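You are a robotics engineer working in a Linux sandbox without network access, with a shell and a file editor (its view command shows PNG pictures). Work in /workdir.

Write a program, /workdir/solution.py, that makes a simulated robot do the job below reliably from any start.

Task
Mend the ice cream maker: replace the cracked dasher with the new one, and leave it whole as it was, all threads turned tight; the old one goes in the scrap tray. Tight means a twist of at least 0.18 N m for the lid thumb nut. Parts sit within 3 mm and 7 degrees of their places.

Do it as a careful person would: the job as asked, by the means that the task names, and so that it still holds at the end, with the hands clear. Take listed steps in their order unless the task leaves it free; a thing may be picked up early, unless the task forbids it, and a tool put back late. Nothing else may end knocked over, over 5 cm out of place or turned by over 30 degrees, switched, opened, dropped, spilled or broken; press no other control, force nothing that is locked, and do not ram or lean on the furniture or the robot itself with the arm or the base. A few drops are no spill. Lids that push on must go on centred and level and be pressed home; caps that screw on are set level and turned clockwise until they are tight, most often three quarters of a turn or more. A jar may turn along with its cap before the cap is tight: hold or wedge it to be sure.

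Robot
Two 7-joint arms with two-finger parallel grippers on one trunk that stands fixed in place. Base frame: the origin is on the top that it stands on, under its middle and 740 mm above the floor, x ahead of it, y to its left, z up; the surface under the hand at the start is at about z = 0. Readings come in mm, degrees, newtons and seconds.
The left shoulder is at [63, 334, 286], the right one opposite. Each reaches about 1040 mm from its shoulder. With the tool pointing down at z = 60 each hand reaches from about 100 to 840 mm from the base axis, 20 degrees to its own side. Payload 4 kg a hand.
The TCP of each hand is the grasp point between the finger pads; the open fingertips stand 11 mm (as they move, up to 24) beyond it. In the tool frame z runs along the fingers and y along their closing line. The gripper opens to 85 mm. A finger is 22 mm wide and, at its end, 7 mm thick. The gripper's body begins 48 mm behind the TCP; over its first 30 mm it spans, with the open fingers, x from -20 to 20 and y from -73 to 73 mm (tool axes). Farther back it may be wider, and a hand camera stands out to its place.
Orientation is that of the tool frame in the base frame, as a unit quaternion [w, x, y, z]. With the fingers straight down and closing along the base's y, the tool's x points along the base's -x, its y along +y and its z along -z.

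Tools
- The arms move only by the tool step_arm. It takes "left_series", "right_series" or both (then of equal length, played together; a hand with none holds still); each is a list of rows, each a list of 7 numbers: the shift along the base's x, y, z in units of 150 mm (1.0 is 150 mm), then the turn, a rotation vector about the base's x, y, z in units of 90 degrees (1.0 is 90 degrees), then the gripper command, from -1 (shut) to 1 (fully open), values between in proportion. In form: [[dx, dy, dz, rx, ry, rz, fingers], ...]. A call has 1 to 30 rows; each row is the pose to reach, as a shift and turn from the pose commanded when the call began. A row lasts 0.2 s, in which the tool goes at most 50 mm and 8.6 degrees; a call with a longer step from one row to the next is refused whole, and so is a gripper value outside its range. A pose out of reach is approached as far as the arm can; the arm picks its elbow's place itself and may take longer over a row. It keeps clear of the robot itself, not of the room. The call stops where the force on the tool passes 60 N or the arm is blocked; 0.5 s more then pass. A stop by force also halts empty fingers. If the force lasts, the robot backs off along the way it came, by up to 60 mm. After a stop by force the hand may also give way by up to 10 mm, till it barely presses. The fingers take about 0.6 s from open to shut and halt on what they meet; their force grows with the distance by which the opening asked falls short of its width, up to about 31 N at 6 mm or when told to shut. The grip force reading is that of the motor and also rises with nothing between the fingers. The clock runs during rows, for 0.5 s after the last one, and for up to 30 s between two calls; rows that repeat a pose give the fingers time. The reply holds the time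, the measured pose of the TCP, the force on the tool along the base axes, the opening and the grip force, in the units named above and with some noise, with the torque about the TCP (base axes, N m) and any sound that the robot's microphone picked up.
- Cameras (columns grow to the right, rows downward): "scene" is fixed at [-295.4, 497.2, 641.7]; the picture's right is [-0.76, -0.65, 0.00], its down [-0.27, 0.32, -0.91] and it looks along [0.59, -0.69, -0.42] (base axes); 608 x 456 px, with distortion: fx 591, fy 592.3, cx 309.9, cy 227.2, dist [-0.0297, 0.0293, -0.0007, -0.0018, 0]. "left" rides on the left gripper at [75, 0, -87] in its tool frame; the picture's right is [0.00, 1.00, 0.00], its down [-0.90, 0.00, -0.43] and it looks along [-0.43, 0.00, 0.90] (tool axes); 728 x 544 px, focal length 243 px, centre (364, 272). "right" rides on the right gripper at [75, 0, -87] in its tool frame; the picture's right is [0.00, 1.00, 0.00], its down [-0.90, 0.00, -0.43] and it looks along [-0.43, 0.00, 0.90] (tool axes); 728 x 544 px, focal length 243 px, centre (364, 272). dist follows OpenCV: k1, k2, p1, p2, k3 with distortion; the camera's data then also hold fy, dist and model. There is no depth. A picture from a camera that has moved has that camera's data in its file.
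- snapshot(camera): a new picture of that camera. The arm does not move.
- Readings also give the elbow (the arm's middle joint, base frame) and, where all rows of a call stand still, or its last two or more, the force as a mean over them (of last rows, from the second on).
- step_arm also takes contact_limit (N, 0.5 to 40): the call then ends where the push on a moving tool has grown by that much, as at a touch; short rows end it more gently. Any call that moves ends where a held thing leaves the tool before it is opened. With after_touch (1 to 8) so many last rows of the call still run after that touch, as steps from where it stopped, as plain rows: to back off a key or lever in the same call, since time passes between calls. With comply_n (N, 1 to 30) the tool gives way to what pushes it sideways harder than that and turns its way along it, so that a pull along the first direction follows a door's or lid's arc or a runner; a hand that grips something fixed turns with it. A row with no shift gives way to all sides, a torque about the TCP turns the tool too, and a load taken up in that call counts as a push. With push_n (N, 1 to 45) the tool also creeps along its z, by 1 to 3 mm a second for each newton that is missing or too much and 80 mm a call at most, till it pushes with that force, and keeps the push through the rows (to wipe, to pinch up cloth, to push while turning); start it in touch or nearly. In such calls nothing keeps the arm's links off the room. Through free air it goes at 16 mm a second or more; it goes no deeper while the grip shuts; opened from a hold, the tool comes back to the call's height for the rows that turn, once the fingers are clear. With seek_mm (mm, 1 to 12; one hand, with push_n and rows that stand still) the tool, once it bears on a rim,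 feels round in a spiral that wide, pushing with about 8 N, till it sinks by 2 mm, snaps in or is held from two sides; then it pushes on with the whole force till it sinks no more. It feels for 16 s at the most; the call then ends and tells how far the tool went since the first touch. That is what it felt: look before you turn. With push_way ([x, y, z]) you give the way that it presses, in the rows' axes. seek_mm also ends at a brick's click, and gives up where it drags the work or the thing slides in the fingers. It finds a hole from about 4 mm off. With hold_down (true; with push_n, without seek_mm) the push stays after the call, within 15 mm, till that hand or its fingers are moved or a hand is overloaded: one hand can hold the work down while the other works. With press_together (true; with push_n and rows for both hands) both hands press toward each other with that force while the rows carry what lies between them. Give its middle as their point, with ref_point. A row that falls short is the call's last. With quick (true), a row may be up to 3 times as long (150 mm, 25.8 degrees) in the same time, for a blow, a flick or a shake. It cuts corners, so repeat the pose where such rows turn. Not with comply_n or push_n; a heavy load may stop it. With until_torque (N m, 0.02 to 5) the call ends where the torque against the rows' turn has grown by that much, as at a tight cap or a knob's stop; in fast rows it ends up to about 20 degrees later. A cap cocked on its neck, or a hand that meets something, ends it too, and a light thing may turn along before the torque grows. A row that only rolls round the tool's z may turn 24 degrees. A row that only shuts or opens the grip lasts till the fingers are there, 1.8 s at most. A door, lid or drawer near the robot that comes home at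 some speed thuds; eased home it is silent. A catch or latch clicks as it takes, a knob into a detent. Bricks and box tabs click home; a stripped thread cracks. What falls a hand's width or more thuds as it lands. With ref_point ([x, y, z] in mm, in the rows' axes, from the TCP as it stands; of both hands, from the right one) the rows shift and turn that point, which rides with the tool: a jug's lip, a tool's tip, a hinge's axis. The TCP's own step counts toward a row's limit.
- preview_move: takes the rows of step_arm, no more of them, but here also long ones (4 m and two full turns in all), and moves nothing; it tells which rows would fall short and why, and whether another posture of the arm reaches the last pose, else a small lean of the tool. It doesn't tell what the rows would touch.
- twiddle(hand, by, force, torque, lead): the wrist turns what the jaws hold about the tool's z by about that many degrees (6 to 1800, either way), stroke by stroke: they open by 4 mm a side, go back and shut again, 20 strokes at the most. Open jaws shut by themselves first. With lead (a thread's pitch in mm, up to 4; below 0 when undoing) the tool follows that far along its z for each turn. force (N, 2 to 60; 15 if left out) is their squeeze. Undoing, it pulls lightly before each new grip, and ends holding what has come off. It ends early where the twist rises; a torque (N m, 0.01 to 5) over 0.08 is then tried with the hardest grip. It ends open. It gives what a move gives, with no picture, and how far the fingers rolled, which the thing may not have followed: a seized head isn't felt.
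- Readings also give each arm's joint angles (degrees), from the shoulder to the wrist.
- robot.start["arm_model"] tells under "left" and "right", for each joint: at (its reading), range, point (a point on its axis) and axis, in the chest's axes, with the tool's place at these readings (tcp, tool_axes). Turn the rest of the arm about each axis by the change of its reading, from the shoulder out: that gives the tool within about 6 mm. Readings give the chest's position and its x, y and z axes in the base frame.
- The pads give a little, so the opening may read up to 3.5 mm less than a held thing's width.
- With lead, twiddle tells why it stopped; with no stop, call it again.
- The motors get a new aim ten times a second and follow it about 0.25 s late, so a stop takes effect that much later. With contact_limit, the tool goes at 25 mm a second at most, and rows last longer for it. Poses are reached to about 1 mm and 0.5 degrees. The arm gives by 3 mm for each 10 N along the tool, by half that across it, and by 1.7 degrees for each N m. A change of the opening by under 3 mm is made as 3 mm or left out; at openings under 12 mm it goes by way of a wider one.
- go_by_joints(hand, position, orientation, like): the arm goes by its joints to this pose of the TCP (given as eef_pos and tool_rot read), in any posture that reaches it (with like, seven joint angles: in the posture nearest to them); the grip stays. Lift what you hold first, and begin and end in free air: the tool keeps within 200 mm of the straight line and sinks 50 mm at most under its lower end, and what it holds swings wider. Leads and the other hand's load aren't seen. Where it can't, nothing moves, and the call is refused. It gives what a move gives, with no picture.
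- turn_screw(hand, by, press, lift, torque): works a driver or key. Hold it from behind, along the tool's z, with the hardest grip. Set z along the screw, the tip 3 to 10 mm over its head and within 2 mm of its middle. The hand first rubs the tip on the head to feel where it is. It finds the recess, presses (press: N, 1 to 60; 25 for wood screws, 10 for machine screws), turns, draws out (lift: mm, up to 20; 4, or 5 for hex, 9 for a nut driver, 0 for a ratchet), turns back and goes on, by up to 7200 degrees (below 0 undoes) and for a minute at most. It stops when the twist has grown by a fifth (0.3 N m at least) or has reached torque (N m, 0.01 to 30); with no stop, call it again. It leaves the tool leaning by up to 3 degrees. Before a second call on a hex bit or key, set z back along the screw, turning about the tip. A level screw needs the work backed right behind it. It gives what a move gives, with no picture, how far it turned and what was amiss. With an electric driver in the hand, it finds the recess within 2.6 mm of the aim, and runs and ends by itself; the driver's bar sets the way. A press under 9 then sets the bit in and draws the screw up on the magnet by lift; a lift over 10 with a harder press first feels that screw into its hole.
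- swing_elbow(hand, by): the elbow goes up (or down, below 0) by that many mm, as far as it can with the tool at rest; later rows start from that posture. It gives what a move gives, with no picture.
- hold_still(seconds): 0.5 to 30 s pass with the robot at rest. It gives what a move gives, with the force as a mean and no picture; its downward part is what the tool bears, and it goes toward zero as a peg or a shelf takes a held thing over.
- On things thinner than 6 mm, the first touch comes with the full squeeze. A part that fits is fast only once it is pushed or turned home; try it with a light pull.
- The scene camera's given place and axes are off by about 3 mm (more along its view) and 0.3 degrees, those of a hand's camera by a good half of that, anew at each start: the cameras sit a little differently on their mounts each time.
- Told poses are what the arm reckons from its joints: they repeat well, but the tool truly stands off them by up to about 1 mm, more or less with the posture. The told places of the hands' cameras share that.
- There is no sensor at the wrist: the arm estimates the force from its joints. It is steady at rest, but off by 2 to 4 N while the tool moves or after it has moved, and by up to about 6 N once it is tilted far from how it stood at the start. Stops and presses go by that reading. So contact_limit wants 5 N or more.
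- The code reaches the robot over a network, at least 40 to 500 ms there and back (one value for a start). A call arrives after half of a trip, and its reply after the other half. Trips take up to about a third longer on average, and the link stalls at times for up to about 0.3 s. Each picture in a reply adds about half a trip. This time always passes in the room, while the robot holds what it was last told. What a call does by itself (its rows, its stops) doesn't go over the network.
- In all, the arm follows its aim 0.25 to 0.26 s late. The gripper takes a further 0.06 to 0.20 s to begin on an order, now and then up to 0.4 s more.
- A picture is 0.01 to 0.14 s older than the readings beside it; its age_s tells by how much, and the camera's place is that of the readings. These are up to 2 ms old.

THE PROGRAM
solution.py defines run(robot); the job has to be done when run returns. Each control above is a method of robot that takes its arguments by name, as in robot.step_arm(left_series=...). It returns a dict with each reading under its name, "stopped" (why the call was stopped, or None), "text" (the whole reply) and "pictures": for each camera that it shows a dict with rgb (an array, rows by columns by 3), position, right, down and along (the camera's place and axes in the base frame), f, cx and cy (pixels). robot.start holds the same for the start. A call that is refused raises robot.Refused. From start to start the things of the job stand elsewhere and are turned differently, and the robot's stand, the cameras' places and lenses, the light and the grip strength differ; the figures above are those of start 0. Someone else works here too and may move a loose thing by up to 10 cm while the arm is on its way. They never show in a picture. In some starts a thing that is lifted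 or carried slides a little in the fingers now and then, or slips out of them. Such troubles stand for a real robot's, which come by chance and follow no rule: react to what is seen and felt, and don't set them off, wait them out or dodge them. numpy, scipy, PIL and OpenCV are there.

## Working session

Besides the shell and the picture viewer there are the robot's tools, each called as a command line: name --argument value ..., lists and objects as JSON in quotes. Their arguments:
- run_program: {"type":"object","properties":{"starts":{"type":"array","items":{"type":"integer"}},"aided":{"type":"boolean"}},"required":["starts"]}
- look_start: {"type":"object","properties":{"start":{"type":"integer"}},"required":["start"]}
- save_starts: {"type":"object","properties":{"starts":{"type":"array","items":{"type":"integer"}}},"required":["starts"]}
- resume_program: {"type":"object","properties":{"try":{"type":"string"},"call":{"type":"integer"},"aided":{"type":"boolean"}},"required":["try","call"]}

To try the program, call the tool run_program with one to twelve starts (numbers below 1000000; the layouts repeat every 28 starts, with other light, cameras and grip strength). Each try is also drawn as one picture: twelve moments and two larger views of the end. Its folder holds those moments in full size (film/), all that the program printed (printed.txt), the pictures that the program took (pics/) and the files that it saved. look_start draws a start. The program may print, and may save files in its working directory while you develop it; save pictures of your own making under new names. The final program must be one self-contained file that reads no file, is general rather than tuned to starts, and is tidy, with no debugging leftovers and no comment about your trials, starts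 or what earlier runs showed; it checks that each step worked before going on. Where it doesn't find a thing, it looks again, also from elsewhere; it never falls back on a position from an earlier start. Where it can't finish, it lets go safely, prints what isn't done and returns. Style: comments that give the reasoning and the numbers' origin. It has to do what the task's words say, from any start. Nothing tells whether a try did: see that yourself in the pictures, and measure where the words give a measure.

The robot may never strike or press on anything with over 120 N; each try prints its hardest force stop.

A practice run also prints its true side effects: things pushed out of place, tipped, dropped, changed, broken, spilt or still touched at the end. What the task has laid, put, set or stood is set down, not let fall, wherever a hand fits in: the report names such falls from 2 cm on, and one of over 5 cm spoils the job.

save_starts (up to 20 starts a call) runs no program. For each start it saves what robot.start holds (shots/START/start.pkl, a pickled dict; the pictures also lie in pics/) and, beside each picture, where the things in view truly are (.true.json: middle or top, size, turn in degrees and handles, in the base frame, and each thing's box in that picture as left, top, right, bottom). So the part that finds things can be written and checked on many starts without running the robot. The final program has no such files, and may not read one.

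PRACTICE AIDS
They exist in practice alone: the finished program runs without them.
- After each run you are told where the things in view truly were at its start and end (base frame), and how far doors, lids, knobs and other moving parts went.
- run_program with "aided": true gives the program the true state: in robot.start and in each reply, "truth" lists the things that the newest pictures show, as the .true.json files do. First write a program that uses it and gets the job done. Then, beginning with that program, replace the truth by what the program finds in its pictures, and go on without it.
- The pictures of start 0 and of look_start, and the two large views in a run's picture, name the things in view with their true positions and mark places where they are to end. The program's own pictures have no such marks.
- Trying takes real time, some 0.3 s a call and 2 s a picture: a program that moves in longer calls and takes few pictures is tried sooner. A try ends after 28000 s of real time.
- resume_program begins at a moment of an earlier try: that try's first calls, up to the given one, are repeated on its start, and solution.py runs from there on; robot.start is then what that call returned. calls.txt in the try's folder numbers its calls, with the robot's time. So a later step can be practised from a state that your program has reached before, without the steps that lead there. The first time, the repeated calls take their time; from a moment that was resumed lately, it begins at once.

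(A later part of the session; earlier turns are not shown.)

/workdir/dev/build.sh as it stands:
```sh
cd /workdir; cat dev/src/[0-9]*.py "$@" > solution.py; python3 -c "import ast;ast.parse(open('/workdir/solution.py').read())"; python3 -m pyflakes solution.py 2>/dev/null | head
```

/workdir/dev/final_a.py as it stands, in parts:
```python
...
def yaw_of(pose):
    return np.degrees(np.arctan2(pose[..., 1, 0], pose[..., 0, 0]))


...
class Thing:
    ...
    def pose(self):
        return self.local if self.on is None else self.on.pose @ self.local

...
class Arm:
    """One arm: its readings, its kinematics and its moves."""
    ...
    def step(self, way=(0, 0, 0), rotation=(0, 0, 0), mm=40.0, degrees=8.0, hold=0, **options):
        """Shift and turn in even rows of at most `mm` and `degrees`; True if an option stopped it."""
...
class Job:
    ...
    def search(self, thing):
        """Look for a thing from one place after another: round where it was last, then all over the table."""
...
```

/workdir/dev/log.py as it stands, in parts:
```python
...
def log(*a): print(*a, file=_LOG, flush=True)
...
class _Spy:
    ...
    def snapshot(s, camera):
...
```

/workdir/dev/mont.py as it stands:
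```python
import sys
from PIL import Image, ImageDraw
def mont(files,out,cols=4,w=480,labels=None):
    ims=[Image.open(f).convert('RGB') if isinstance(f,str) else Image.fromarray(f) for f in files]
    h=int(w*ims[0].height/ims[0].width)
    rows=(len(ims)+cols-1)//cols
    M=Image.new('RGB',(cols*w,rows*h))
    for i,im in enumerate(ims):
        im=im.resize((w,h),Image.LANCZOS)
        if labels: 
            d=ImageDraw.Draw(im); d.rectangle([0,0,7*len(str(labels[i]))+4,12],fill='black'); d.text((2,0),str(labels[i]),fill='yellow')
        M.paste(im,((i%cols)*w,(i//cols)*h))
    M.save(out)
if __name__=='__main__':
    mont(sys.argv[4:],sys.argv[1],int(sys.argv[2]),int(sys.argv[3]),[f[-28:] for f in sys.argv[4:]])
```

View /workdir/dev/m1.png

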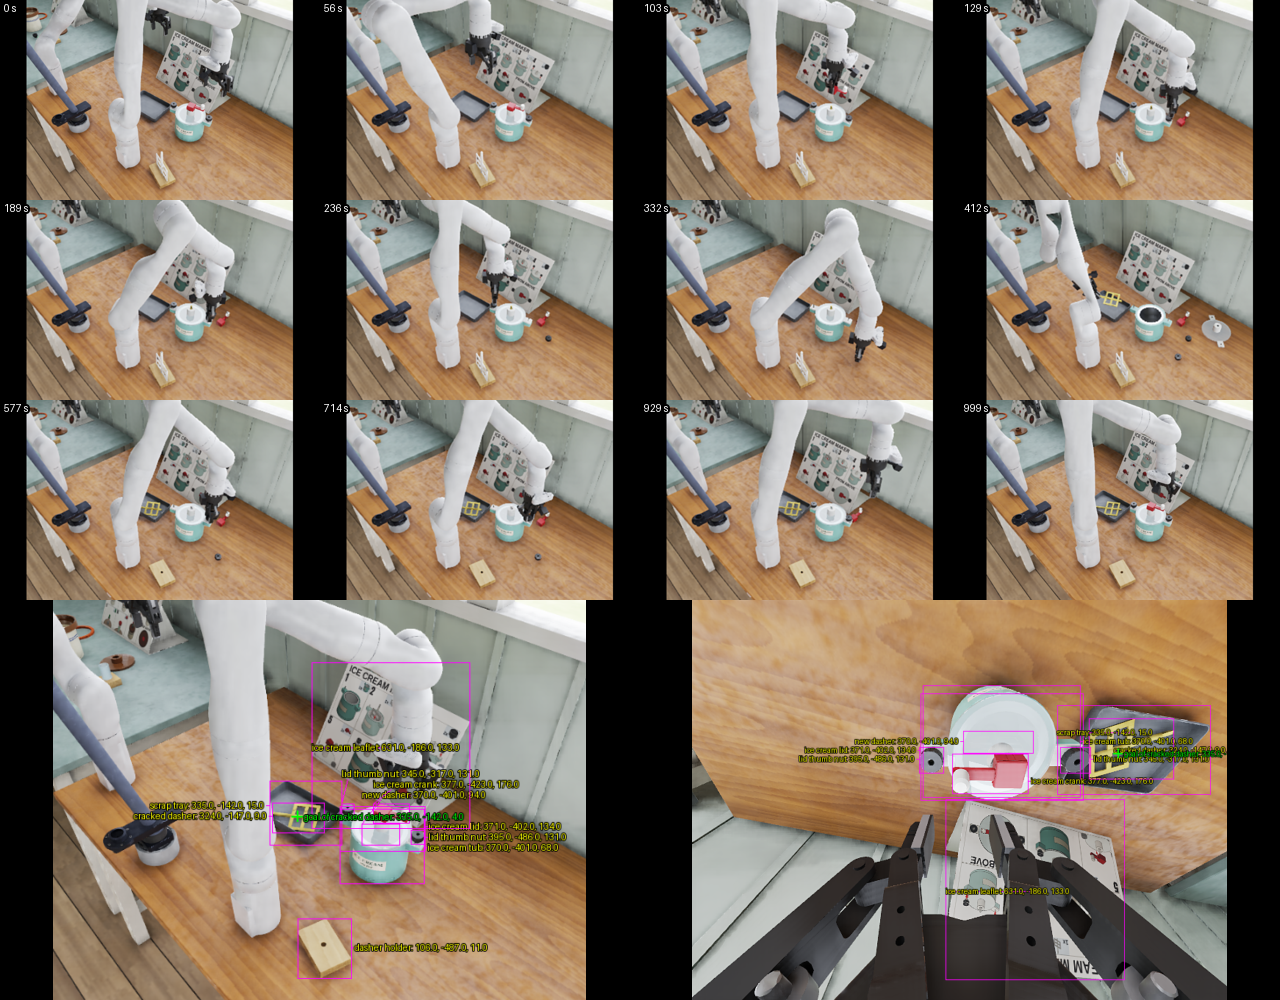

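run_program --starts '[212,213,214,215,216,217,218,219,220,221,222,223]'

```text
start 212: the program ran to its end; ended at 2326 s after 745 calls; force stops 0; side effects: none; picture: runs/053_start212/film.png
truly, at the start (base frame, mm): ice cream tub middle [240.0, -137.0, 68.0], turned -80.0 degrees; new dasher middle [241.0, -328.0, 82.0], turned -107.0 degrees; ice cream lid middle [240.0, -137.0, 134.0], turned -80.0 degrees; ice cream crank middle [244.0, -159.0, 176.0], turned -80.0 degrees; lid thumb nut middle [225.0, -50.0, 132.0], turned -80.0 degrees; lid thumb nut middle [255.0, -223.0, 132.0], turned -80.0 degrees; cracked dasher middle [240.0, -137.0, 94.0], turned -80.0 degrees; scrap top [465.0, 196.0, 4.0], turned -107.0 degrees; ice cream leaflet middle [531.0, -175.0, 133.0], turned -72.0 degrees; dasher holder middle [241.0, -328.0, 11.0], turned -107.0 degrees; scrap tray middle [465.0, 196.0, 15.0], turned -107.0 degrees
truly, at the end (base frame, mm): ice cream tub middle [350.0, 3.0, 69.0], turned -20.0 degrees; new dasher middle [241.0, -328.0, 82.0], turned -107.0 degrees; ice cream lid middle [372.0, 65.0, 69.0], turned -20.0 degrees; ice cream crank middle [174.0, 45.0, 23.0], turned -135.0 degrees; lid thumb nut middle [290.0, 92.0, 54.0], turned -20.0 degrees; lid thumb nut middle [279.0, 149.0, 11.0], turned -75.0 degrees; cracked dasher middle [362.0, 36.0, 67.0], turned -20.0 degrees; scrap top [465.0, 196.0, 4.0], turned -107.0 degrees; dasher holder middle [241.0, -328.0, 11.0], turned -107.0 degrees; ice cream leaflet middle [546.0, -195.0, 133.0], turned -73.0 degrees
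Trying to take off the first thumb nut: the first thumb nut did not come to rest at the height expected.
Trying to take off the first thumb nut: the first thumb nut did not come to rest at the height expected.
Trying to take off the first thumb nut: the right arm did not arrive: None.
Trying to take off the first thumb nut: the right arm did not arrive: None.
Trying to take off the first thumb nut: the right arm did not arrive: None.
Trying to take off the first thumb nut: the right arm did not arrive: None.
Trying to take off the second thumb nut: the tub is not where it was.
Trying to take off the second thumb nut: the tub is not to be seen.
Trying to take off the second thumb nut: the tub is not to be seen.
Trying to take off the second thumb nut: the tub is not to be seen.
Trying to take off the second thumb nut: the tub is not to be seen.
Trying to take off the second thumb nut: the tub is not to be seen.
Trying to take off the second thumb nut: the tub is not to be seen.
Trying to take off the second thumb nut: the tub is not to be seen.
Trying to take off the second thumb nut: the tub is not to be seen.
Trying to take off the second thumb nut: the tub is not to be seen.
Trying to take off the second thumb nut: the tub is not to be seen.
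Trying to take off the second thumb nut: the tub is not to be seen.
Not done: take off the second thumb nut; take off the lid; lay the cracked dasher in the scrap tray; put in the new dasher; put on the lid; screw the first thumb nut tight; screw the second thumb nut tight; put on the crank.

start 213: the program ran to its end; ended at 1067 s after 479 calls; force stops 0; side effects: none; picture: runs/053_start213/film.png
truly, at the start (base frame, mm): ice cream tub middle [312.0, -168.0, 68.0], turned -112.0 degrees; new dasher middle [399.0, -411.0, 82.0], turned -88.0 degrees; ice cream lid middle [312.0, -168.0, 134.0], turned -112.0 degrees; ice cream crank middle [304.0, -189.0, 176.0], turned -112.0 degrees; lid thumb nut middle [345.0, -86.0, 132.0], turned -112.0 degrees; lid thumb nut middle [280.0, -249.0, 132.0], turned -112.0 degrees; cracked dasher middle [312.0, -168.0, 94.0], turned -112.0 degrees; scrap top [495.0, 130.0, 4.0], turned -87.0 degrees; scrap tray middle [495.0, 130.0, 15.0], turned -87.0 degrees; ice cream leaflet middle [590.0, -267.0, 133.0], turned -80.0 degrees; dasher holder middle [399.0, -411.0, 11.0], turned -88.0 degrees
truly, at the end (base frame, mm): ice cream tub middle [312.0, -168.0, 68.0], turned -112.0 degrees; new dasher middle [312.0, -169.0, 94.0], turned -115.0 degrees; ice cream lid middle [312.0, -169.0, 134.0], turned -112.0 degrees; ice cream crank middle [304.0, -189.0, 176.0], turned -115.0 degrees; lid thumb nut middle [346.0, -87.0, 131.0], turned 179.0 degrees; lid thumb nut middle [279.0, -250.0, 131.0], turned -141.0 degrees; cracked dasher middle [496.0, 131.0, 9.0], turned 3.0 degrees; scrap top [495.0, 130.0, 4.0], turned -87.0 degrees; ice cream leaflet middle [590.0, -267.0, 133.0],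 turned -80.0 degrees; dasher holder middle [398.0, -411.0, 11.0], turned -88.0 degrees; scrap tray middle [495.0, 130.0, 15.0], turned -87.0 degrees
Trying to put in the new dasher: the new dasher slipped out of the fingers.

start 214: the program ran to its end; ended at 816 s after 413 calls; force stops 0; side effects: none; picture: runs/053_start214/film.png
truly, at the start (base frame, mm): ice cream tub middle [286.0, -247.0, 68.0], turned -136.0 degrees; new dasher middle [370.0, -525.0, 82.0], turned -67.0 degrees; ice cream lid middle [286.0, -247.0, 134.0], turned -136.0 degrees; ice cream crank middle [270.0, -263.0, 176.0], turned -136.0 degrees; lid thumb nut middle [350.0, -186.0, 132.0], turned -136.0 degrees; lid thumb nut middle [223.0, -308.0, 132.0], turned -136.0 degrees; cracked dasher middle [286.0, -247.0, 94.0], turned -136.0 degrees; scrap top [356.0, 132.0, 4.0], turned -59.0 degrees; dasher holder middle [370.0, -525.0, 11.0], turned -67.0 degrees; ice cream leaflet middle [607.0, -275.0, 133.0], turned -109.0 degrees; scrap tray middle [356.0, 132.0, 15.0], turned -59.0 degrees
truly, at the end (base frame, mm): ice cream tub middle [286.0, -247.0, 68.0], turned -137.0 degrees; new dasher middle [287.0, -247.0, 94.0], turned -136.0 degrees; ice cream lid middle [287.0, -247.0, 134.0], turned -137.0 degrees; ice cream crank middle [271.0, -262.0, 176.0], turned -136.0 degrees; lid thumb nut middle [350.0, -187.0, 131.0], turned 136.0 degrees; lid thumb nut middle [222.0, -308.0, 131.0], turned 135.0 degrees; cracked dasher middle [356.0, 131.0, 9.0], turned 31.0 degrees; ice cream leaflet middle [607.0, -275.0, 133.0], turned -109.0 degrees; dasher holder middle [370.0, -525.0, 11.0], turned -67.0 degrees

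start 215: the program ran to its end; ended at 766 s after 387 calls; force stops 0; side effects: none; picture: runs/053_start215/film.png
truly, at the start (base frame, mm): ice cream tub middle [317.0, -168.0, 68.0], turned -61.0 degrees; new dasher middle [285.0, -412.0, 82.0], turned -65.0 degrees; ice cream lid middle [317.0, -168.0, 134.0], turned -61.0 degrees; ice cream crank middle [328.0, -187.0, 176.0], turned -61.0 degrees; lid thumb nut middle [274.0, -91.0, 132.0], turned -61.0 degrees; lid thumb nut middle [360.0, -244.0, 132.0], turned -61.0 degrees; cracked dasher middle [317.0, -168.0, 94.0], turned -61.0 degrees; scrap top [313.0, 196.0, 4.0], turned -112.0 degrees; ice cream leaflet middle [646.0, -158.0, 133.0], turned -84.0 degrees; dasher holder middle [285.0, -412.0, 11.0], turned -65.0 degrees; scrap tray middle [313.0, 196.0, 15.0], turned -112.0 degrees
truly, at the end (base frame, mm): ice cream tub middle [316.0, -167.0, 68.0], turned -61.0 degrees; new dasher middle [316.0, -168.0, 94.0], turned -61.0 degrees; ice cream lid middle [317.0, -168.0, 134.0], turned -61.0 degrees; ice cream crank middle [328.0, -187.0, 176.0], turned -61.0 degrees; lid thumb nut middle [274.0, -90.0, 131.0], turned -114.0 degrees; lid thumb nut middle [359.0, -245.0, 131.0], turned -148.0 degrees; cracked dasher middle [312.0, 194.0, 9.0], turned -21.0 degrees; scrap top [313.0, 196.0, 4.0], turned -112.0 degrees; dasher holder middle [285.0, -412.0, 11.0], turned -65.0 degrees; ice cream leaflet middle [646.0, -158.0, 133.0], turned -84.0 degrees; scrap tray middle [313.0, 196.0, 15.0], turned -112.0 degrees

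start 216: the program ran to its end; ended at 1049 s after 439 calls; force stops 0; side effects: none; picture: runs/053_start216/film.png
truly, at the start (base frame, mm): ice cream tub middle [522.0, 12.0, 68.0], turned 146.0 degrees; new dasher middle [268.0, 167.0, 82.0], turned 154.0 degrees; ice cream lid middle [522.0, 12.0, 134.0], turned 146.0 degrees; ice cream crank middle [503.0, 25.0, 176.0], turned 146.0 degrees; lid thumb nut middle [594.0, -38.0, 132.0], turned 146.0 degrees; lid thumb nut middle [449.0, 61.0, 132.0], turned 146.0 degrees; cracked dasher middle [522.0, 12.0, 94.0], turned 146.0 degrees; scrap top [854.0, 38.0, 4.0], turned -172.0 degrees; ice cream leaflet middle [469.0, -239.0, 133.0], turned 178.0 degrees; dasher holder middle [268.0, 167.0, 11.0], turned 154.0 degrees
truly, at the end (base frame, mm): ice cream tub middle [520.0, 14.0, 68.0], turned 147.0 degrees; new dasher middle [520.0, 14.0, 94.0], turned 145.0 degrees; ice cream lid middle [520.0, 13.0, 134.0], turned 147.0 degrees; ice cream crank middle [502.0, 26.0, 176.0], turned 147.0 degrees; lid thumb nut middle [593.0, -34.0, 131.0], turned 166.0 degrees; lid thumb nut middle [446.0, 63.0, 131.0], turned 61.0 degrees; cracked dasher middle [854.0, 37.0, 9.0], turned 97.0 degrees; scrap top [854.0, 38.0, 4.0], turned -172.0 degrees; ice cream leaflet middle [469.0, -239.0, 133.0], turned 178.0 degrees; dasher holder middle [268.0, 166.0, 11.0], turned 154.0 degrees; scrap tray middle [854.0, 38.0, 15.0], turned -172.0 degrees
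Trying to screw the second thumb nut tight: the fingers closed to 0 mm instead of on the second thumb nut.

start 217: the program ran to its end; ended at 895 s after 469 calls; force stops 0; side effects: none; picture: runs/053_start217/film.png
truly, at the start (base frame, mm): ice cream tub middle [529.0, 43.0, 68.0], turned 138.0 degrees; new dasher middle [256.0, 144.0, 82.0], turned -178.0 degrees; ice cream lid middle [529.0, 43.0, 134.0], turned 138.0 degrees; ice cream crank middle [512.0, 59.0, 176.0], turned 138.0 degrees; lid thumb nut middle [594.0, -15.0, 132.0], turned 138.0 degrees; lid thumb nut middle [463.0, 102.0, 132.0], turned 138.0 degrees; cracked dasher middle [529.0, 43.0, 94.0], turned 138.0 degrees; scrap top [827.0, -2.0, 4.0], turned 176.0 degrees; ice cream leaflet middle [489.0, -263.0, 133.0], turned -175.0 degrees; dasher holder middle [256.0, 144.0, 11.0], turned -178.0 degrees
truly, at the end (base frame, mm): ice cream tub middle [531.0, 44.0, 68.0], turned 136.0 degrees; new dasher middle [532.0, 43.0, 94.0], turned -43.0 degrees; ice cream lid middle [532.0, 44.0, 134.0], turned 136.0 degrees; ice cream crank middle [517.0, 59.0, 176.0], turned 137.0 degrees; lid thumb nut middle [595.0, -16.0, 131.0], turned 87.0 degrees; lid thumb nut middle [467.0, 105.0, 131.0], turned 82.0 degrees; cracked dasher middle [829.0, -1.0, 9.0], turned 86.0 degrees; scrap top [827.0, -2.0, 4.0], turned 176.0 degrees; ice cream leaflet middle [489.0, -263.0, 133.0], turned -175.0 degrees; dasher holder middle [256.0, 145.0, 11.0], turned -178.0 degrees; scrap tray middle [827.0, -2.0, 15.0], turned 176.0 degrees

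start 218: the program ran to its end; ended at 881 s after 452 calls; force stops 0; side effects: none; picture: runs/053_start218/film.png
truly, at the start (base frame, mm): ice cream tub middle [193.0, -121.0, 68.0], turned -126.0 degrees; new dasher middle [205.0, -397.0, 82.0], turned -125.0 degrees; ice cream lid middle [193.0, -121.0, 134.0], turned -126.0 degrees; ice cream crank middle [180.0, -139.0, 176.0], turned -126.0 degrees; lid thumb nut middle [245.0, -50.0, 132.0], turned -126.0 degrees; lid thumb nut middle [141.0, -191.0, 132.0], turned -126.0 degrees; cracked dasher middle [193.0, -121.0, 94.0], turned -126.0 degrees; scrap top [338.0, 141.0, 4.0], turned -100.0 degrees; ice cream leaflet middle [476.0, -254.0, 133.0], turned -92.0 degrees; scrap tray middle [338.0, 141.0, 15.0], turned -100.0 degrees; dasher holder middle [205.0, -397.0, 11.0], turned -125.0 degrees
truly, at the end (base frame, mm): ice cream tub middle [193.0, -121.0, 68.0], turned -127.0 degrees; new dasher middle [193.0, -121.0, 94.0], turned 53.0 degrees; ice cream lid middle [192.0, -122.0, 134.0], turned -127.0 degrees; ice cream crank middle [178.0, -139.0, 176.0], turned -127.0 degrees; lid thumb nut middle [246.0, -51.0, 131.0], turned -178.0 degrees; lid thumb nut middle [140.0, -192.0, 131.0], turned -100.0 degrees; cracked dasher middle [338.0, 150.0, 9.0], turned -9.0 degrees; scrap top [338.0, 141.0, 4.0], turned -100.0 degrees; ice cream leaflet middle [476.0, -254.0, 133.0], turned -92.0 degrees; dasher holder middle [205.0, -397.0, 11.0], turned -125.0 degrees; scrap tray middle [338.0, 141.0, 15.0], turned -100.0 degrees

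start 219: the program ran to its end; ended at 770 s after 386 calls; force stops 0; side effects: none; picture: runs/053_start219/film.png
truly, at the start (base frame, mm): ice cream tub middle [212.0, -60.0, 68.0], turned -140.0 degrees; new dasher middle [313.0, -368.0, 82.0], turned -93.0 degrees; ice cream lid middle [212.0, -60.0, 134.0], turned -140.0 degrees; ice cream crank middle [195.0, -74.0, 176.0], turned -140.0 degrees; lid thumb nut middle [279.0, -3.0, 132.0], turned -140.0 degrees; lid thumb nut middle [145.0, -116.0, 132.0], turned -140.0 degrees; cracked dasher middle [212.0, -60.0, 94.0], turned -140.0 degrees; scrap top [445.0, 254.0, 4.0], turned -82.0 degrees; ice cream leaflet middle [511.0, -179.0, 133.0], turned -96.0 degrees; dasher holder middle [313.0, -368.0, 11.0], turned -93.0 degrees; scrap tray middle [445.0, 254.0, 15.0], turned -82.0 degrees
truly, at the end (base frame, mm): ice cream tub middle [212.0, -59.0, 68.0], turned -140.0 degrees; new dasher middle [212.0, -59.0, 94.0], turned 40.0 degrees; ice cream lid middle [211.0, -58.0, 134.0], turned -140.0 degrees; ice cream crank middle [195.0, -72.0, 176.0], turned -140.0 degrees; lid thumb nut middle [279.0, -2.0, 131.0], turned -165.0 degrees; lid thumb nut middle [144.0, -115.0, 131.0], turned 155.0 degrees; cracked dasher middle [444.0, 253.0, 9.0], turned 7.0 degrees; scrap top [445.0, 254.0, 4.0], turned -82.0 degrees; ice cream leaflet middle [511.0, -179.0, 133.0], turned -96.0 degrees; dasher holder middle [313.0, -368.0, 11.0], turned -93.0 degrees; scrap tray middle [445.0, 254.0, 15.0], turned -82.0 degrees

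start 220: the program ran to its end; ended at 910 s after 413 calls; force stops 0; side effects: none; picture: runs/053_start220/film.png
truly, at the start (base frame, mm): ice cream tub middle [230.0, -176.0, 68.0], turned -136.0 degrees; new dasher middle [321.0, -424.0, 82.0], turned -116.0 degrees; ice cream lid middle [230.0, -176.0, 134.0], turned -136.0 degrees; ice cream crank middle [214.0, -192.0, 176.0], turned -136.0 degrees; lid thumb nut middle [293.0, -115.0, 132.0], turned -136.0 degrees; lid thumb nut middle [167.0, -237.0, 132.0], turned -136.0 degrees; cracked dasher middle [230.0, -176.0, 94.0], turned -136.0 degrees; scrap top [304.0, 129.0, 4.0], turned -126.0 degrees; ice cream leaflet middle [550.0, -192.0, 133.0], turned -91.0 degrees; dasher holder middle [321.0, -424.0, 11.0], turned -116.0 degrees; scrap tray middle [304.0, 129.0, 15.0], turned -126.0 degrees
truly, at the end (base frame, mm): ice cream tub middle [230.0, -176.0, 68.0], turned -136.0 degrees; new dasher middle [230.0, -176.0, 94.0], turned -136.0 degrees; ice cream lid middle [229.0, -176.0, 134.0], turned -136.0 degrees; ice cream crank middle [213.0, -191.0, 176.0], turned -136.0 degrees; lid thumb nut middle [293.0, -115.0, 131.0], turned 150.0 degrees; lid thumb nut middle [167.0, -237.0, 131.0], turned -86.0 degrees; cracked dasher middle [303.0, 131.0, 9.0], turned -37.0 degrees; scrap top [304.0, 129.0, 4.0], turned -126.0 degrees; ice cream leaflet middle [550.0, -192.0, 133.0], turned -91.0 degrees; dasher holder middle [321.0, -423.0, 11.0], turned -116.0 degrees; scrap tray middle [304.0, 129.0, 15.0], turned -126.0 degrees

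start 221: the program ran to its end; ended at 929 s after 495 calls; force stops 0; side effects: none; picture: runs/053_start221/film.png
truly, at the start (base frame, mm): ice cream tub middle [228.0, -197.0, 68.0], turned -15.0 degrees; new dasher middle [211.0, -415.0, 82.0], turned -76.0 degrees; ice cream lid middle [228.0, -197.0, 134.0], turned -15.0 degrees; ice cream crank middle [250.0, -203.0, 176.0], turned -15.0 degrees; lid thumb nut middle [143.0, -173.0, 132.0], turned -15.0 degrees; lid thumb nut middle [313.0, -220.0, 132.0], turned -15.0 degrees; cracked dasher middle [228.0, -197.0, 94.0], turned -15.0 degrees; scrap top [241.0, 42.0, 4.0], turned -101.0 degrees; ice cream leaflet middle [482.0, -199.0, 133.0], turned -86.0 degrees; scrap tray middle [241.0, 42.0, 15.0], turned -101.0 degrees; dasher holder middle [211.0, -415.0, 11.0], turned -76.0 degrees
truly, at the end (base frame, mm): ice cream tub middle [228.0, -198.0, 68.0], turned -16.0 degrees; new dasher middle [229.0, -199.0, 94.0], turned -16.0 degrees; ice cream lid middle [228.0, -200.0, 134.0], turned -16.0 degrees; ice cream crank middle [250.0, -205.0, 176.0], turned -16.0 degrees; lid thumb nut middle [144.0, -174.0, 131.0], turned -34.0 degrees; lid thumb nut middle [313.0, -223.0, 131.0], turned -83.0 degrees; cracked dasher middle [230.0, 51.0, 9.0], turned -162.0 degrees; scrap top [241.0, 43.0, 4.0], turned -101.0 degrees; ice cream leaflet middle [482.0, -199.0, 133.0], turned -86.0 degrees; dasher holder middle [211.0, -415.0, 11.0], turned -76.0 degrees; scrap tray middle [241.0, 43.0, 15.0], turned -101.0 degrees
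Trying to put on the crank: the crank stops -3 mm off its seat.

start 222: the program ran to its end; ended at 814 s after 407 calls; force stops 0; side effects: none; picture: runs/053_start222/film.png
truly, at the start (base frame, mm): ice cream tub middle [288.0, -82.0, 68.0], turned -149.0 degrees; new dasher middle [189.0, -380.0, 82.0], turned -127.0 degrees; ice cream lid middle [288.0, -82.0, 134.0], turned -149.0 degrees; ice cream crank middle [269.0, -94.0, 176.0], turned -149.0 degrees; lid thumb nut middle [364.0, -37.0, 132.0], turned -149.0 degrees; lid thumb nut middle [213.0, -127.0, 132.0], turned -149.0 degrees; cracked dasher middle [288.0, -82.0, 94.0], turned -149.0 degrees; scrap top [321.0, 256.0, 4.0], turned -90.0 degrees; ice cream leaflet middle [538.0, 6.0, 133.0], turned -91.0 degrees; scrap tray middle [321.0, 256.0, 15.0], turned -90.0 degrees
truly, at the end (base frame, mm): ice cream tub middle [288.0, -82.0, 68.0], turned -149.0 degrees; new dasher middle [289.0, -82.0, 94.0], turned 31.0 degrees; ice cream lid middle [288.0, -82.0, 134.0], turned -149.0 degrees; ice cream crank middle [269.0, -93.0, 176.0], turned -150.0 degrees; lid thumb nut middle [364.0, -37.0, 131.0], turned 166.0 degrees; lid thumb nut middle [213.0, -127.0, 131.0], turned 165.0 degrees; cracked dasher middle [321.0, 255.0, 9.0], turned 179.0 degrees; scrap top [321.0, 256.0, 4.0], turned -90.0 degrees; ice cream leaflet middle [538.0, 6.0, 133.0], turned -91.0 degrees; scrap tray middle [321.0, 256.0, 15.0], turned -90.0 degrees; dasher holder middle [189.0, -380.0, 11.0], turned -127.0 degrees

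start 223: the program ran to its end; ended at 798 s after 412 calls; force stops 0; side effects: none; picture: runs/053_start223/film.png
truly, at the start (base frame, mm): ice cream tub middle [317.0, -217.0, 68.0], turned -37.0 degrees; new dasher middle [243.0, -457.0, 82.0], turned -113.0 degrees; ice cream lid middle [317.0, -217.0, 134.0], turned -37.0 degrees; ice cream crank middle [335.0, -231.0, 176.0], turned -37.0 degrees; lid thumb nut middle [247.0, -164.0, 132.0], turned -37.0 degrees; lid thumb nut middle [387.0, -270.0, 132.0], turned -37.0 degrees; cracked dasher middle [317.0, -217.0, 94.0], turned -37.0 degrees; scrap top [458.0, 149.0, 4.0], turned -73.0 degrees; dasher holder middle [243.0, -457.0, 11.0], turned -113.0 degrees; ice cream leaflet middle [590.0, -226.0, 133.0], turned -98.0 degrees; scrap tray middle [458.0, 149.0, 15.0], turned -73.0 degrees
truly, at the end (base frame, mm): ice cream tub middle [316.0, -219.0, 68.0], turned -38.0 degrees; new dasher middle [316.0, -219.0, 94.0], turned -39.0 degrees; ice cream lid middle [315.0, -219.0, 134.0], turned -38.0 degrees; ice cream crank middle [334.0, -233.0, 176.0], turned -39.0 degrees; lid thumb nut middle [247.0, -164.0, 131.0], turned -64.0 degrees; lid thumb nut middle [385.0, -273.0, 131.0], turned -102.0 degrees; cracked dasher middle [458.0, 149.0, 9.0], turned 17.0 degrees; scrap top [458.0, 149.0, 4.0], turned -73.0 degrees; ice cream leaflet middle [590.0, -226.0, 133.0], turned -98.0 degrees; dasher holder middle [243.0, -457.0, 11.0], turned -113.0 degrees
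```

```bash
cd /workdir; sed -n 18,75p runs/053_start212/calls.txt | cut -c1-150; ls runs/053_start212/pics | head -30 | tr '\n' ' '
```

```text
18 74.1 s step_arm
19 76.1 s step_arm
20 78.4 s step_arm
21 79.6 s step_arm
22 81.1 s step_arm
23 81.3 s snapshot
24 83.4 s step_arm
25 87.7 s go_by_joints
26 89.4 s go_by_joints
27 90.8 s step_arm
28 91.0 s snapshot
29 93.2 s step_arm
30 95.8 s step_arm
31 97.3 s step_arm
32 98.6 s step_arm
33 99.8 s step_arm
34 101.1 s step_arm
35 103.8 s step_arm
36 105.1 s step_arm
37 111.1 s step_arm
38 112.5 s step_arm
39 118.7 s step_arm
40 120.0 s step_arm
41 125.9 s step_arm
42 127.3 s step_arm
43 133.6 s step_arm
44 134.8 s step_arm
45 140.6 s step_arm
46 142.1 s step_arm
47 148.4 s step_arm
48 149.8 s step_arm
49 152.7 s step_arm
50 154.0 s step_arm
51 157.2 s step_arm
52 158.5 s step_arm
53 160.0 s step_arm
54 160.9 s step_arm
55 162.2 s step_arm
56 163.2 s step_arm
57 164.3 s step_arm
58 171.1 s go_by_joints
59 171.2 s snapshot
60 172.4 s step_arm
61 173.8 s step_arm
62 177.0 s step_arm
63 178.9 s step_arm
64 180.2 s step_arm
65 183.9 s step_arm
66 185.5 s step_arm
67 187.0 s step_arm
68 188.6 s step_arm
69 192.2 s go_by_joints
70 192.3 s snapshot
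71 193.5 s step_arm
72 194.7 s step_arm
73 196.4 s step_arm
74 197.8 s step_arm
75 199.2 s step_arm
000_left.json 000_left.png 000_right.json 000_right.png 000_scene.json 000_scene.png 004_left.json 004_left.png 008_right.json 008_right.png 012_right.json 012_right.png 023_right.json 023_right.png 030_right.json 030_right.png 037_right.json 037_right.png 079_right.json 079_right.png 092_right.json 092_right.png 109_right.json 109_right.png 115_right.json 115_right.png 119_right.json 119_right.png 121_right.json 121_right.png 
```

```bash
cd /workdir; R=runs/053_start212; ls $R/film; python3 dev/mont.py dev/m1.png 3 460 $R/pics/037_right.png $R/pics/079_right.png $R/pics/092_right.png; cat dev/x3.py | head -40
```

```text
00_0s.png
01_81s.png
02_134s.png
03_219s.png
04_339s.png
05_524s.png
06_813s.png
07_1015s.png
08_1256s.png
09_1564s.png
10_1931s.png
11_2326s.png
exec(open('/workdir/dev/fake.py').read().split("class Eyes(Eyes)")[0])
L=pickle.load(open('/workdir/runs/047_start95/looks.pkl','rb')); l=L[22]
r=Fake(11); r.start=pickle.load(open('/workdir/runs/047_start95/start.pkl','rb')); j=Job(r); w=j.world; w.table=l['table']; N={t.name:t for t in w.things}
for n,(on,loc) in l['state'].items(): N[n].on=N.get(on); N[n].local=loc; N[n].lost=False
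for a in j.arms: a.pose,a.gap,a.joints,a.opening=l['arms'][a.side]
a=j.arms[0]; T=a.pose.copy(); T[:3,3]=(649.8,140.5,28.8); w.old.local=inv(T)@w.old.pose; w.old.on=a; a.load=w.old
tg=shift(335.2,-94.5,112.7)@turn(z=98.6)@DOWN; P=j.planner
print('here',P.room(P.balls(a,a.joints[None],*a.burden)))
rise,Q=P.route(a,tg); print(rise,np.round(Q))
for p,q in zip(Q,Q[1:]):
    b=P.balls(a,np.linspace(p,q,100),*a.burden); print('leaflet gap',(w.leaflet.distance(b[0])-b[1]).min())
```

View /workdir/dev/m1.png

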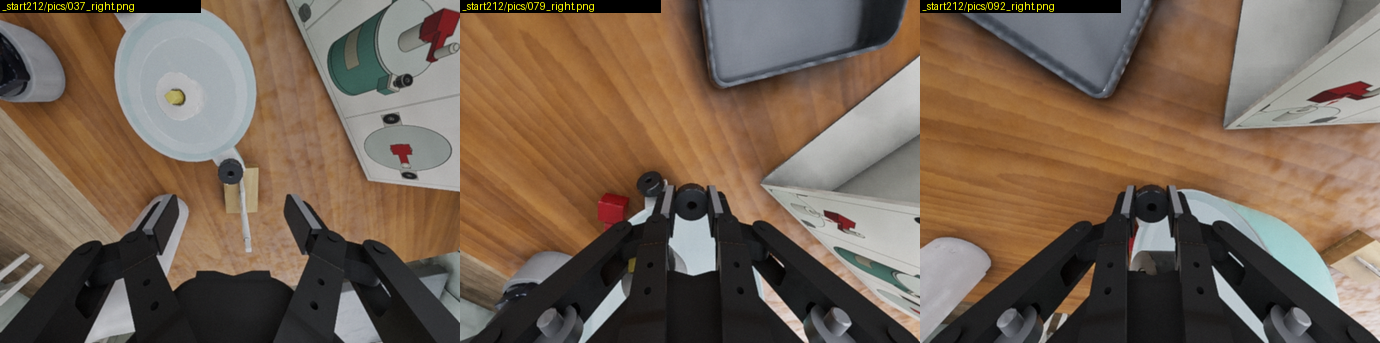

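```bash
cd /workdir; cat > dev/x5.py <<'P'
def run(robot):
    job = _S['job'] = Job.__new__(Job); arm = Arm(robot, 'right'); arm.opening = 0
    def say(t):
        print(t, arm.pose[:3, 3], 'f', arm.force, 'gap', arm.gap)
    def truth():
        t = robot.snapshot(camera='right')['truth']; t = t['things'] if isinstance(t, dict) else t
        print([(x['name'][-4:], x['centre'], x['yaw'], x['tilt']) for x in t if x['name'][-3:] in ('nut', 'tub', 'lid')])
    truth(); arm.step(hold=2); say('slack')
    arm.step((0, 0, 3), hold=3); say('up3'); truth()
    arm.step((0, 0, -3)); say('back')
    for k in range(5):
        arm.step((0, 0, 3), hold=3); say('up')
    truth()
    arm.step((0, 0, -15), mm=3, hold=3); say('down'); truth()
P
bash dev/build.sh dev/log.py dev/x5.py; grep -h "holds<unscrew\|feel<pick<lay_aside" runs/048_start100/log.txt | sed 's/   */ /g; s/ q \[[^]]*\]//' | cut -c1-140;  python3 - <<'P'
import glob,re,numpy as np
out=[]
for f in sorted(glob.glob('/workdir/runs/0[345]*/log.txt')):
    L=[l for l in open(f) if 'holds<' in l]
    F=[float(re.search(r' f \[(.*?)\]',l)[1].split()[2]) for l in L]
    out+=[(round(F[i]-F[i+1],1),f.split('/')[-2]) for i in range(0,len(F)-2,3)]
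out.sort(); print(len(out),out[:3],out[-12:]); print(np.histogram([o[0] for o in out],np.arange(-1,6,.5)))
P
```

```text
 15 66.3 r feel<pick<lay_aside [ 240.1 -137. 197.7] [ 0. 0. -80.2] f [ 0.2 0.3 -1.2] tz -0.08 gap 32.0
 54 156.2 r holds<unscrew<pick [ 255.7 -224.1 153.2] [0.1 0.1 8.8] f [ 0.1 0.8 -0.7] tz -0.02 gap 27.6
 55 157.6 r holds<unscrew<pick [ 255.6 -223.7 155.8] [0.1 0.1 8.8] f [ 0.5 1.1 -1.3] tz -0.14 gap 27.6
 56 158.3 r holds<unscrew<pick [ 255.5 -223.8 153.3] [ 0.2 -0. 8.8] f [ 2.7 2.3 -1.1] tz -0.07 gap 27.6
 57 159.5 r feel<pick<lay_aside [ 254.9 -223.8 167.2] [0.1 0.1 8.8] f [ 0.4 -0.1 -1.2] tz -0.09 gap 27.6
 95 246.9 r holds<unscrew<pick [224.6 -49.9 153.4] [ 0. -0.3 39.6] f [ 0.1 -0.4 -0.1] tz -0.03 gap 27.6
 96 248.3 r holds<unscrew<pick [224.6 -50.4 155.7] [ 0. -0.3 39.6] f [ 0.1 -0.4 0.7] tz -0.02 gap 27.6
 97 249.0 r holds<unscrew<pick [224.8 -50.2 152.8] [ 0.1 -0.1 39.6] f [-0.2 1.2 -2. ] tz -0.04 gap 27.6
 98 250.2 r feel<pick<lay_aside [224.5 -50.5 167. ] [ 0. -0.3 39.6] f [ 0.5 -0.6 -0.5] tz -0.12 gap 27.6
118 287.1 r feel<pick<lay_aside [ 239.1 -137.9 206.1] [ -0. -0.1 -139.8] f [ 1.5 0.4 -0.4] tz 0.01 gap 36.0
138 [(-2.3, '048_start96'), (-1.4, '047_start92'), (-1.0, '050_start96')] [(2.3, '051_start100'), (2.6, '037_start81'), (2.8, '051_start96'), (2.9, '046_start83'), (7.2, '037_start78'), (7.4, '037_start79'), (7.8, '037_start80'), (8.1, '033_start66'), (8.3, '037_start77'), (9.0, '037_start78'), (9.1, '037_start79'), (13.4, '037_start82')]
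(array([ 4, 21, 17, 49, 18, 11,  5,  3,  0,  0,  0,  0,  0]), array([-1. , -0.5,  0. ,  0.5,  1. ,  1.5,  2. ,  2.5,  3. ,  3.5,  4. ,
        4.5,  5. ,  5.5]))
```

resume_program --try "053_start212" --call 51 --aided true

```text
start 212: the program ran to its end; ended at 172 s after 13 calls; force stops 0; side effects: ic nut1 is still touched; picture: runs/054_start212/film.png
truly, at the start (base frame, mm): ice cream tub middle [240.0, -137.0, 68.0], turned -80.0 degrees; new dasher middle [241.0, -328.0, 82.0], turned -107.0 degrees; ice cream lid middle [240.0, -137.0, 134.0], turned -80.0 degrees; ice cream crank middle [244.0, -159.0, 176.0], turned -80.0 degrees; lid thumb nut middle [225.0, -50.0, 132.0], turned -80.0 degrees; lid thumb nut middle [255.0, -223.0, 132.0], turned -80.0 degrees; cracked dasher middle [240.0, -137.0, 94.0], turned -80.0 degrees; scrap top [465.0, 196.0, 4.0], turned -107.0 degrees; ice cream leaflet middle [531.0, -175.0, 133.0], turned -72.0 degrees; dasher holder middle [241.0, -328.0, 11.0], turned -107.0 degrees; scrap tray middle [465.0, 196.0, 15.0], turned -107.0 degrees
truly, at the end (base frame, mm): ice cream tub middle [240.0, -137.0, 68.0], turned -80.0 degrees; new dasher middle [241.0, -328.0, 82.0], turned -107.0 degrees; ice cream lid middle [240.0, -137.0, 134.0], turned -80.0 degrees; ice cream crank middle [174.0, 45.0, 23.0], turned -135.0 degrees; lid thumb nut middle [225.0, -50.0, 132.0], turned -80.0 degrees; lid thumb nut middle [255.0, -223.0, 135.0], turned 61.0 degrees; cracked dasher middle [240.0, -137.0, 94.0], turned -80.0 degrees; scrap top [465.0, 196.0, 4.0], turned -107.0 degrees; dasher holder middle [241.0, -328.0, 11.0], turned -107.0 degrees; ice cream leaflet middle [531.0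, -175.0, 133.0], turned -72.0 degrees
[(' tub', [240.0, -137.0, 68.0], -80.0, 0), (' lid', [240.0, -137.0, 134.0], -80.0, 0), (' nut', [225.0, -50.0, 132.0], -80.0, 0), (' nut', [254.0, -223.0, 135.0], 61.0, 0)]
slack [ 254.8 -223.6  153.1] f [-0.3  0.   0.5] gap 27.6
up3 [ 254.7 -223.4  155.5] f [-0.4  0.   0.5] gap 27.6
[(' tub', [240.0, -137.0, 68.0], -80.0, 0), (' lid', [240.0, -137.0, 134.0], -80.0, 0), (' nut', [225.0, -50.0, 132.0], -80.0, 0), (' nut', [254.0, -223.0, 137.0], 61.0, 0)]
back [ 254.5 -223.4  153.3] f [-1.2  0.3  1.5] gap 27.6
up [ 254.6 -223.2  155.3] f [-1.7  0.5  1.2] gap 27.6
up [ 254.2 -223.4  158.5] f [-0.6  0.1  0.4] gap 27.6
up [ 254.3 -223.4  161.7] f [0.3 0.  1.2] gap 27.6
up [ 254.4 -223.3  165.2] f [ 0.6 -0.2  0.8] gap 27.6
up [ 255.  -223.9  167.7] f [ 0.8 -0.5  1.1] gap 27.6
[(' tub', [240.0, -137.0, 68.0], -80.0, 0), (' lid', [240.0, -137.0, 134.0], -80.0, 0), (' nut', [225.0, -50.0, 132.0], -80.0, 0), (' nut', [255.0, -224.0, 150.0], 61.0, 0)]
down [ 254.7 -223.4  152.5] f [-0.3 -0.8  0.4] gap 27.6
[(' tub', [240.0, -137.0, 68.0], -80.0, 0), (' lid', [240.0, -137.0, 134.0], -80.0, 0), (' nut', [225.0, -50.0, 132.0], -80.0, 0), (' nut', [255.0, -223.0, 135.0], 61.0, 0)]
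```

```bash
cd /workdir; cat > dev/x5.py <<'P'
def run(robot):
    job = _S['job'] = Job.__new__(Job); arm = Arm(robot, 'right'); arm.opening = 0
    def say(t):
        print(t, arm.pose[:3, 3], '%.1f' % yaw_of(arm.pose), 'f', arm.force, 'gap', arm.gap)
    def truth():
        t = robot.snapshot(camera='right')['truth']; t = t['things'] if isinstance(t, dict) else t
        print([(x['name'][-4:], x['centre'], x['yaw'], x['tilt']) for x in t if x['name'][-3:] in ('nut', 'tub', 'lid')])
    say('start'); print(robot.start.get('stopped'), robot.start['right_torque']); truth(); arm.step(hold=2); say('slack')
    for k in range(3):
        arm.step((0, 0, 3), hold=3); say('up')
    truth()
P
bash dev/build.sh dev/log.py dev/x5.py
```

```text
(no output)
```

resume_program --try "053_start212" --call 54 --aided true

```text
start 212: the program ran to its end; ended at 167 s after 6 calls; force stops 0; side effects: ic nut1 is still touched; picture: runs/055_start212/film.png
truly, at the start (base frame, mm): ice cream tub middle [240.0, -137.0, 68.0], turned -80.0 degrees; new dasher middle [241.0, -328.0, 82.0], turned -107.0 degrees; ice cream lid middle [240.0, -137.0, 134.0], turned -80.0 degrees; ice cream crank middle [244.0, -159.0, 176.0], turned -80.0 degrees; lid thumb nut middle [225.0, -50.0, 132.0], turned -80.0 degrees; lid thumb nut middle [255.0, -223.0, 132.0], turned -80.0 degrees; cracked dasher middle [240.0, -137.0, 94.0], turned -80.0 degrees; scrap top [465.0, 196.0, 4.0], turned -107.0 degrees; ice cream leaflet middle [531.0, -175.0, 133.0], turned -72.0 degrees; dasher holder middle [241.0, -328.0, 11.0], turned -107.0 degrees; scrap tray middle [465.0, 196.0, 15.0], turned -107.0 degrees
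truly, at the end (base frame, mm): ice cream tub middle [240.0, -137.0, 68.0], turned -80.0 degrees; new dasher middle [241.0, -328.0, 82.0], turned -107.0 degrees; ice cream lid middle [240.0, -137.0, 134.0], turned -80.0 degrees; ice cream crank middle [174.0, 45.0, 23.0], turned -135.0 degrees; lid thumb nut middle [225.0, -50.0, 132.0], turned -80.0 degrees; lid thumb nut middle [254.0, -223.0, 144.0], turned 61.0 degrees; cracked dasher middle [240.0, -137.0, 94.0], turned -80.0 degrees; scrap top [465.0, 196.0, 4.0], turned -107.0 degrees; dasher holder middle [241.0, -328.0, 11.0], turned -107.0 degrees; ice cream leaflet middle [531.0, -175.0, 133.0], turned -72.0 degrees
start [ 254.5 -223.5  153. ] -171.5 f [0.1 0.  0.9] gap 27.6
None [0.05, -0.11, -0.06]
[(' tub', [240.0, -137.0, 68.0], -80.0, 0), (' lid', [240.0, -137.0, 134.0], -80.0, 0), (' nut', [225.0, -50.0, 132.0], -80.0, 0), (' nut', [254.0, -223.0, 135.0], 61.0, 0)]
slack [ 254.7 -223.4  153.1] -171.5 f [-0.1 -0.2  0.8] gap 27.6
up [ 254.7 -223.3  155.5] -171.5 f [0.3 0.1 0.7] gap 27.6
up [ 254.5 -223.5  158.8] -171.5 f [-0.6  0.6  0.7] gap 27.6
up [ 254.1 -223.5  162.1] -171.5 f [0.  0.4 1.5] gap 27.6
[(' tub', [240.0, -137.0, 68.0], -80.0, 0), (' lid', [240.0, -137.0, 134.0], -80.0, 0), (' nut', [225.0, -50.0, 132.0], -80.0, 0), (' nut', [254.0, -223.0, 144.0], 61.0, 0)]
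```

resume_program --try "053_start212" --call 55 --aided true

```text
start 212: the program ran to its end; ended at 168 s after 6 calls; force stops 0; side effects: ic nut1 is still touched; picture: runs/056_start212/film.png
truly, at the start (base frame, mm): ice cream tub middle [240.0, -137.0, 68.0], turned -80.0 degrees; new dasher middle [241.0, -328.0, 82.0], turned -107.0 degrees; ice cream lid middle [240.0, -137.0, 134.0], turned -80.0 degrees; ice cream crank middle [244.0, -159.0, 176.0], turned -80.0 degrees; lid thumb nut middle [225.0, -50.0, 132.0], turned -80.0 degrees; lid thumb nut middle [255.0, -223.0, 132.0], turned -80.0 degrees; cracked dasher middle [240.0, -137.0, 94.0], turned -80.0 degrees; scrap top [465.0, 196.0, 4.0], turned -107.0 degrees; ice cream leaflet middle [531.0, -175.0, 133.0], turned -72.0 degrees; dasher holder middle [241.0, -328.0, 11.0], turned -107.0 degrees; scrap tray middle [465.0, 196.0, 15.0], turned -107.0 degrees
truly, at the end (base frame, mm): ice cream tub middle [240.0, -137.0, 68.0], turned -80.0 degrees; new dasher middle [241.0, -328.0, 82.0], turned -107.0 degrees; ice cream lid middle [240.0, -137.0, 134.0], turned -80.0 degrees; ice cream crank middle [174.0, 45.0, 23.0], turned -135.0 degrees; lid thumb nut middle [225.0, -50.0, 132.0], turned -80.0 degrees; lid thumb nut middle [254.0, -224.0, 158.0], turned 61.0 degrees; cracked dasher middle [240.0, -137.0, 94.0], turned -80.0 degrees; scrap top [465.0, 196.0, 4.0], turned -107.0 degrees; dasher holder middle [241.0, -328.0, 11.0], turned -107.0 degrees; ice cream leaflet middle [531.0, -175.0, 133.0], turned -72.0 degrees
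start [ 254.3 -224.4  167.2] -171.5 f [-0.1  0.1  0.6] gap 27.6
None [-0.05, -0.16, -0.1]
[(' tub', [240.0, -137.0, 68.0], -80.0, 0), (' lid', [240.0, -137.0, 134.0], -80.0, 0), (' nut', [225.0, -50.0, 132.0], -80.0, 0), (' nut', [254.0, -224.0, 149.0], 61.0, 0)]
slack [ 254.2 -224.2  167.1] -171.5 f [-0.1 -0.3  0.5] gap 27.6
up [ 254.1 -224.2  169.9] -171.5 f [-0.5  0.1  0.5] gap 27.6
up [ 254.4 -223.7  173.4] -171.5 f [ 0.9 -0.2  0. ] gap 27.6
up [ 254.3 -223.6  175.9] -171.5 f [ 0.1 -0.4  0.5] gap 27.6
[(' tub', [240.0, -137.0, 68.0], -80.0, 0), (' lid', [240.0, -137.0, 134.0], -80.0, 0), (' nut', [225.0, -50.0, 132.0], -80.0, 0), (' nut', [254.0, -224.0, 158.0], 61.0, 0)]
```

```bash
cd /workdir; cat > dev/x5.py <<'P'
def run(robot):
    job = _S['job'] = Job.__new__(Job); arm = Arm(robot, 'right'); arm.opening = 0
    print(arm.pose[:3, 3], '%.1f' % yaw_of(arm.pose), 'f', arm.force, 'gap', arm.gap, arm.joints, robot.start.get('stopped'), robot.start['left_eef_pos'])
    t = robot.snapshot(camera='right')['truth']; t = t['things'] if isinstance(t, dict) else t
    print([(x['name'][-4:], x['centre'], x['yaw'], x['tilt']) for x in t if x['name'][-3:] in ('nut', 'tub', 'lid')])
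    pickle.dump(dict(robot.start), open('start.pkl', 'wb'))
P
bash dev/build.sh dev/log.py dev/x5.py; cat runs/053_start212/pics/037_right.json | tr -d ' \n' | cut -c1-400; echo; cat runs/053_start212/pics/079_right.json | tr -d ' \n' | cut -c1-400
```

```text
{"position":[280.4,-154.7,291.6],"right":[0.9388,-0.3445,0.0007],"down":[-0.3113,-0.8476,0.4297],"along":[-0.1474,-0.4037,-0.9029],"f":242.7,"cx":364.0,"cy":272.0,"age_s":0.041}

{"position":[346.7,124.3,175.1],"right":[0.8686,-0.4955,0.001],"down":[-0.4474,-0.7834,0.4316],"along":[-0.2131,-0.3753,-0.9021],"f":242.7,"cx":364.0,"cy":272.0,"age_s":0.024}
```

resume_program --try "053_start212" --call 57 --aided true

```text
start 212: the program ran to its end; ended at 165 s after 1 calls; force stops 0; side effects: ic nut1 is still touched; picture: runs/057_start212/film.png
truly, at the start (base frame, mm): ice cream tub middle [240.0, -137.0, 68.0], turned -80.0 degrees; new dasher middle [241.0, -328.0, 82.0], turned -107.0 degrees; ice cream lid middle [240.0, -137.0, 134.0], turned -80.0 degrees; ice cream crank middle [244.0, -159.0, 176.0], turned -80.0 degrees; lid thumb nut middle [225.0, -50.0, 132.0], turned -80.0 degrees; lid thumb nut middle [255.0, -223.0, 132.0], turned -80.0 degrees; cracked dasher middle [240.0, -137.0, 94.0], turned -80.0 degrees; scrap top [465.0, 196.0, 4.0], turned -107.0 degrees; ice cream leaflet middle [531.0, -175.0, 133.0], turned -72.0 degrees; dasher holder middle [241.0, -328.0, 11.0], turned -107.0 degrees; scrap tray middle [465.0, 196.0, 15.0], turned -107.0 degrees
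truly, at the end (base frame, mm): ice cream tub middle [240.0, -137.0, 68.0], turned -80.0 degrees; new dasher middle [241.0, -328.0, 82.0], turned -107.0 degrees; ice cream lid middle [240.0, -137.0, 134.0], turned -80.0 degrees; ice cream crank middle [174.0, 45.0, 23.0], turned -135.0 degrees; lid thumb nut middle [225.0, -50.0, 132.0], turned -80.0 degrees; lid thumb nut middle [254.0, -224.0, 230.0], turned 61.0 degrees; cracked dasher middle [240.0, -137.0, 94.0], turned -80.0 degrees; scrap top [465.0, 196.0, 4.0], turned -107.0 degrees; dasher holder middle [241.0, -328.0, 11.0], turned -107.0 degrees; ice cream leaflet middle [531.0, -175.0, 133.0], turned -72.0 degrees
[ 254.5 -223.9  248.4] -171.5 f [0.  0.4 0.3] gap 27.6 [ -54.5   32.  -114.9  124.    30.2   73.   114.8] None [250.5, 330.2, 400.4]
[(' tub', [240.0, -137.0, 68.0], -80.0, 0), (' lid', [240.0, -137.0, 134.0], -80.0, 0), (' nut', [225.0, -50.0, 132.0], -80.0, 0), (' nut', [254.0, -224.0, 230.0], 61.0, 0)]
```

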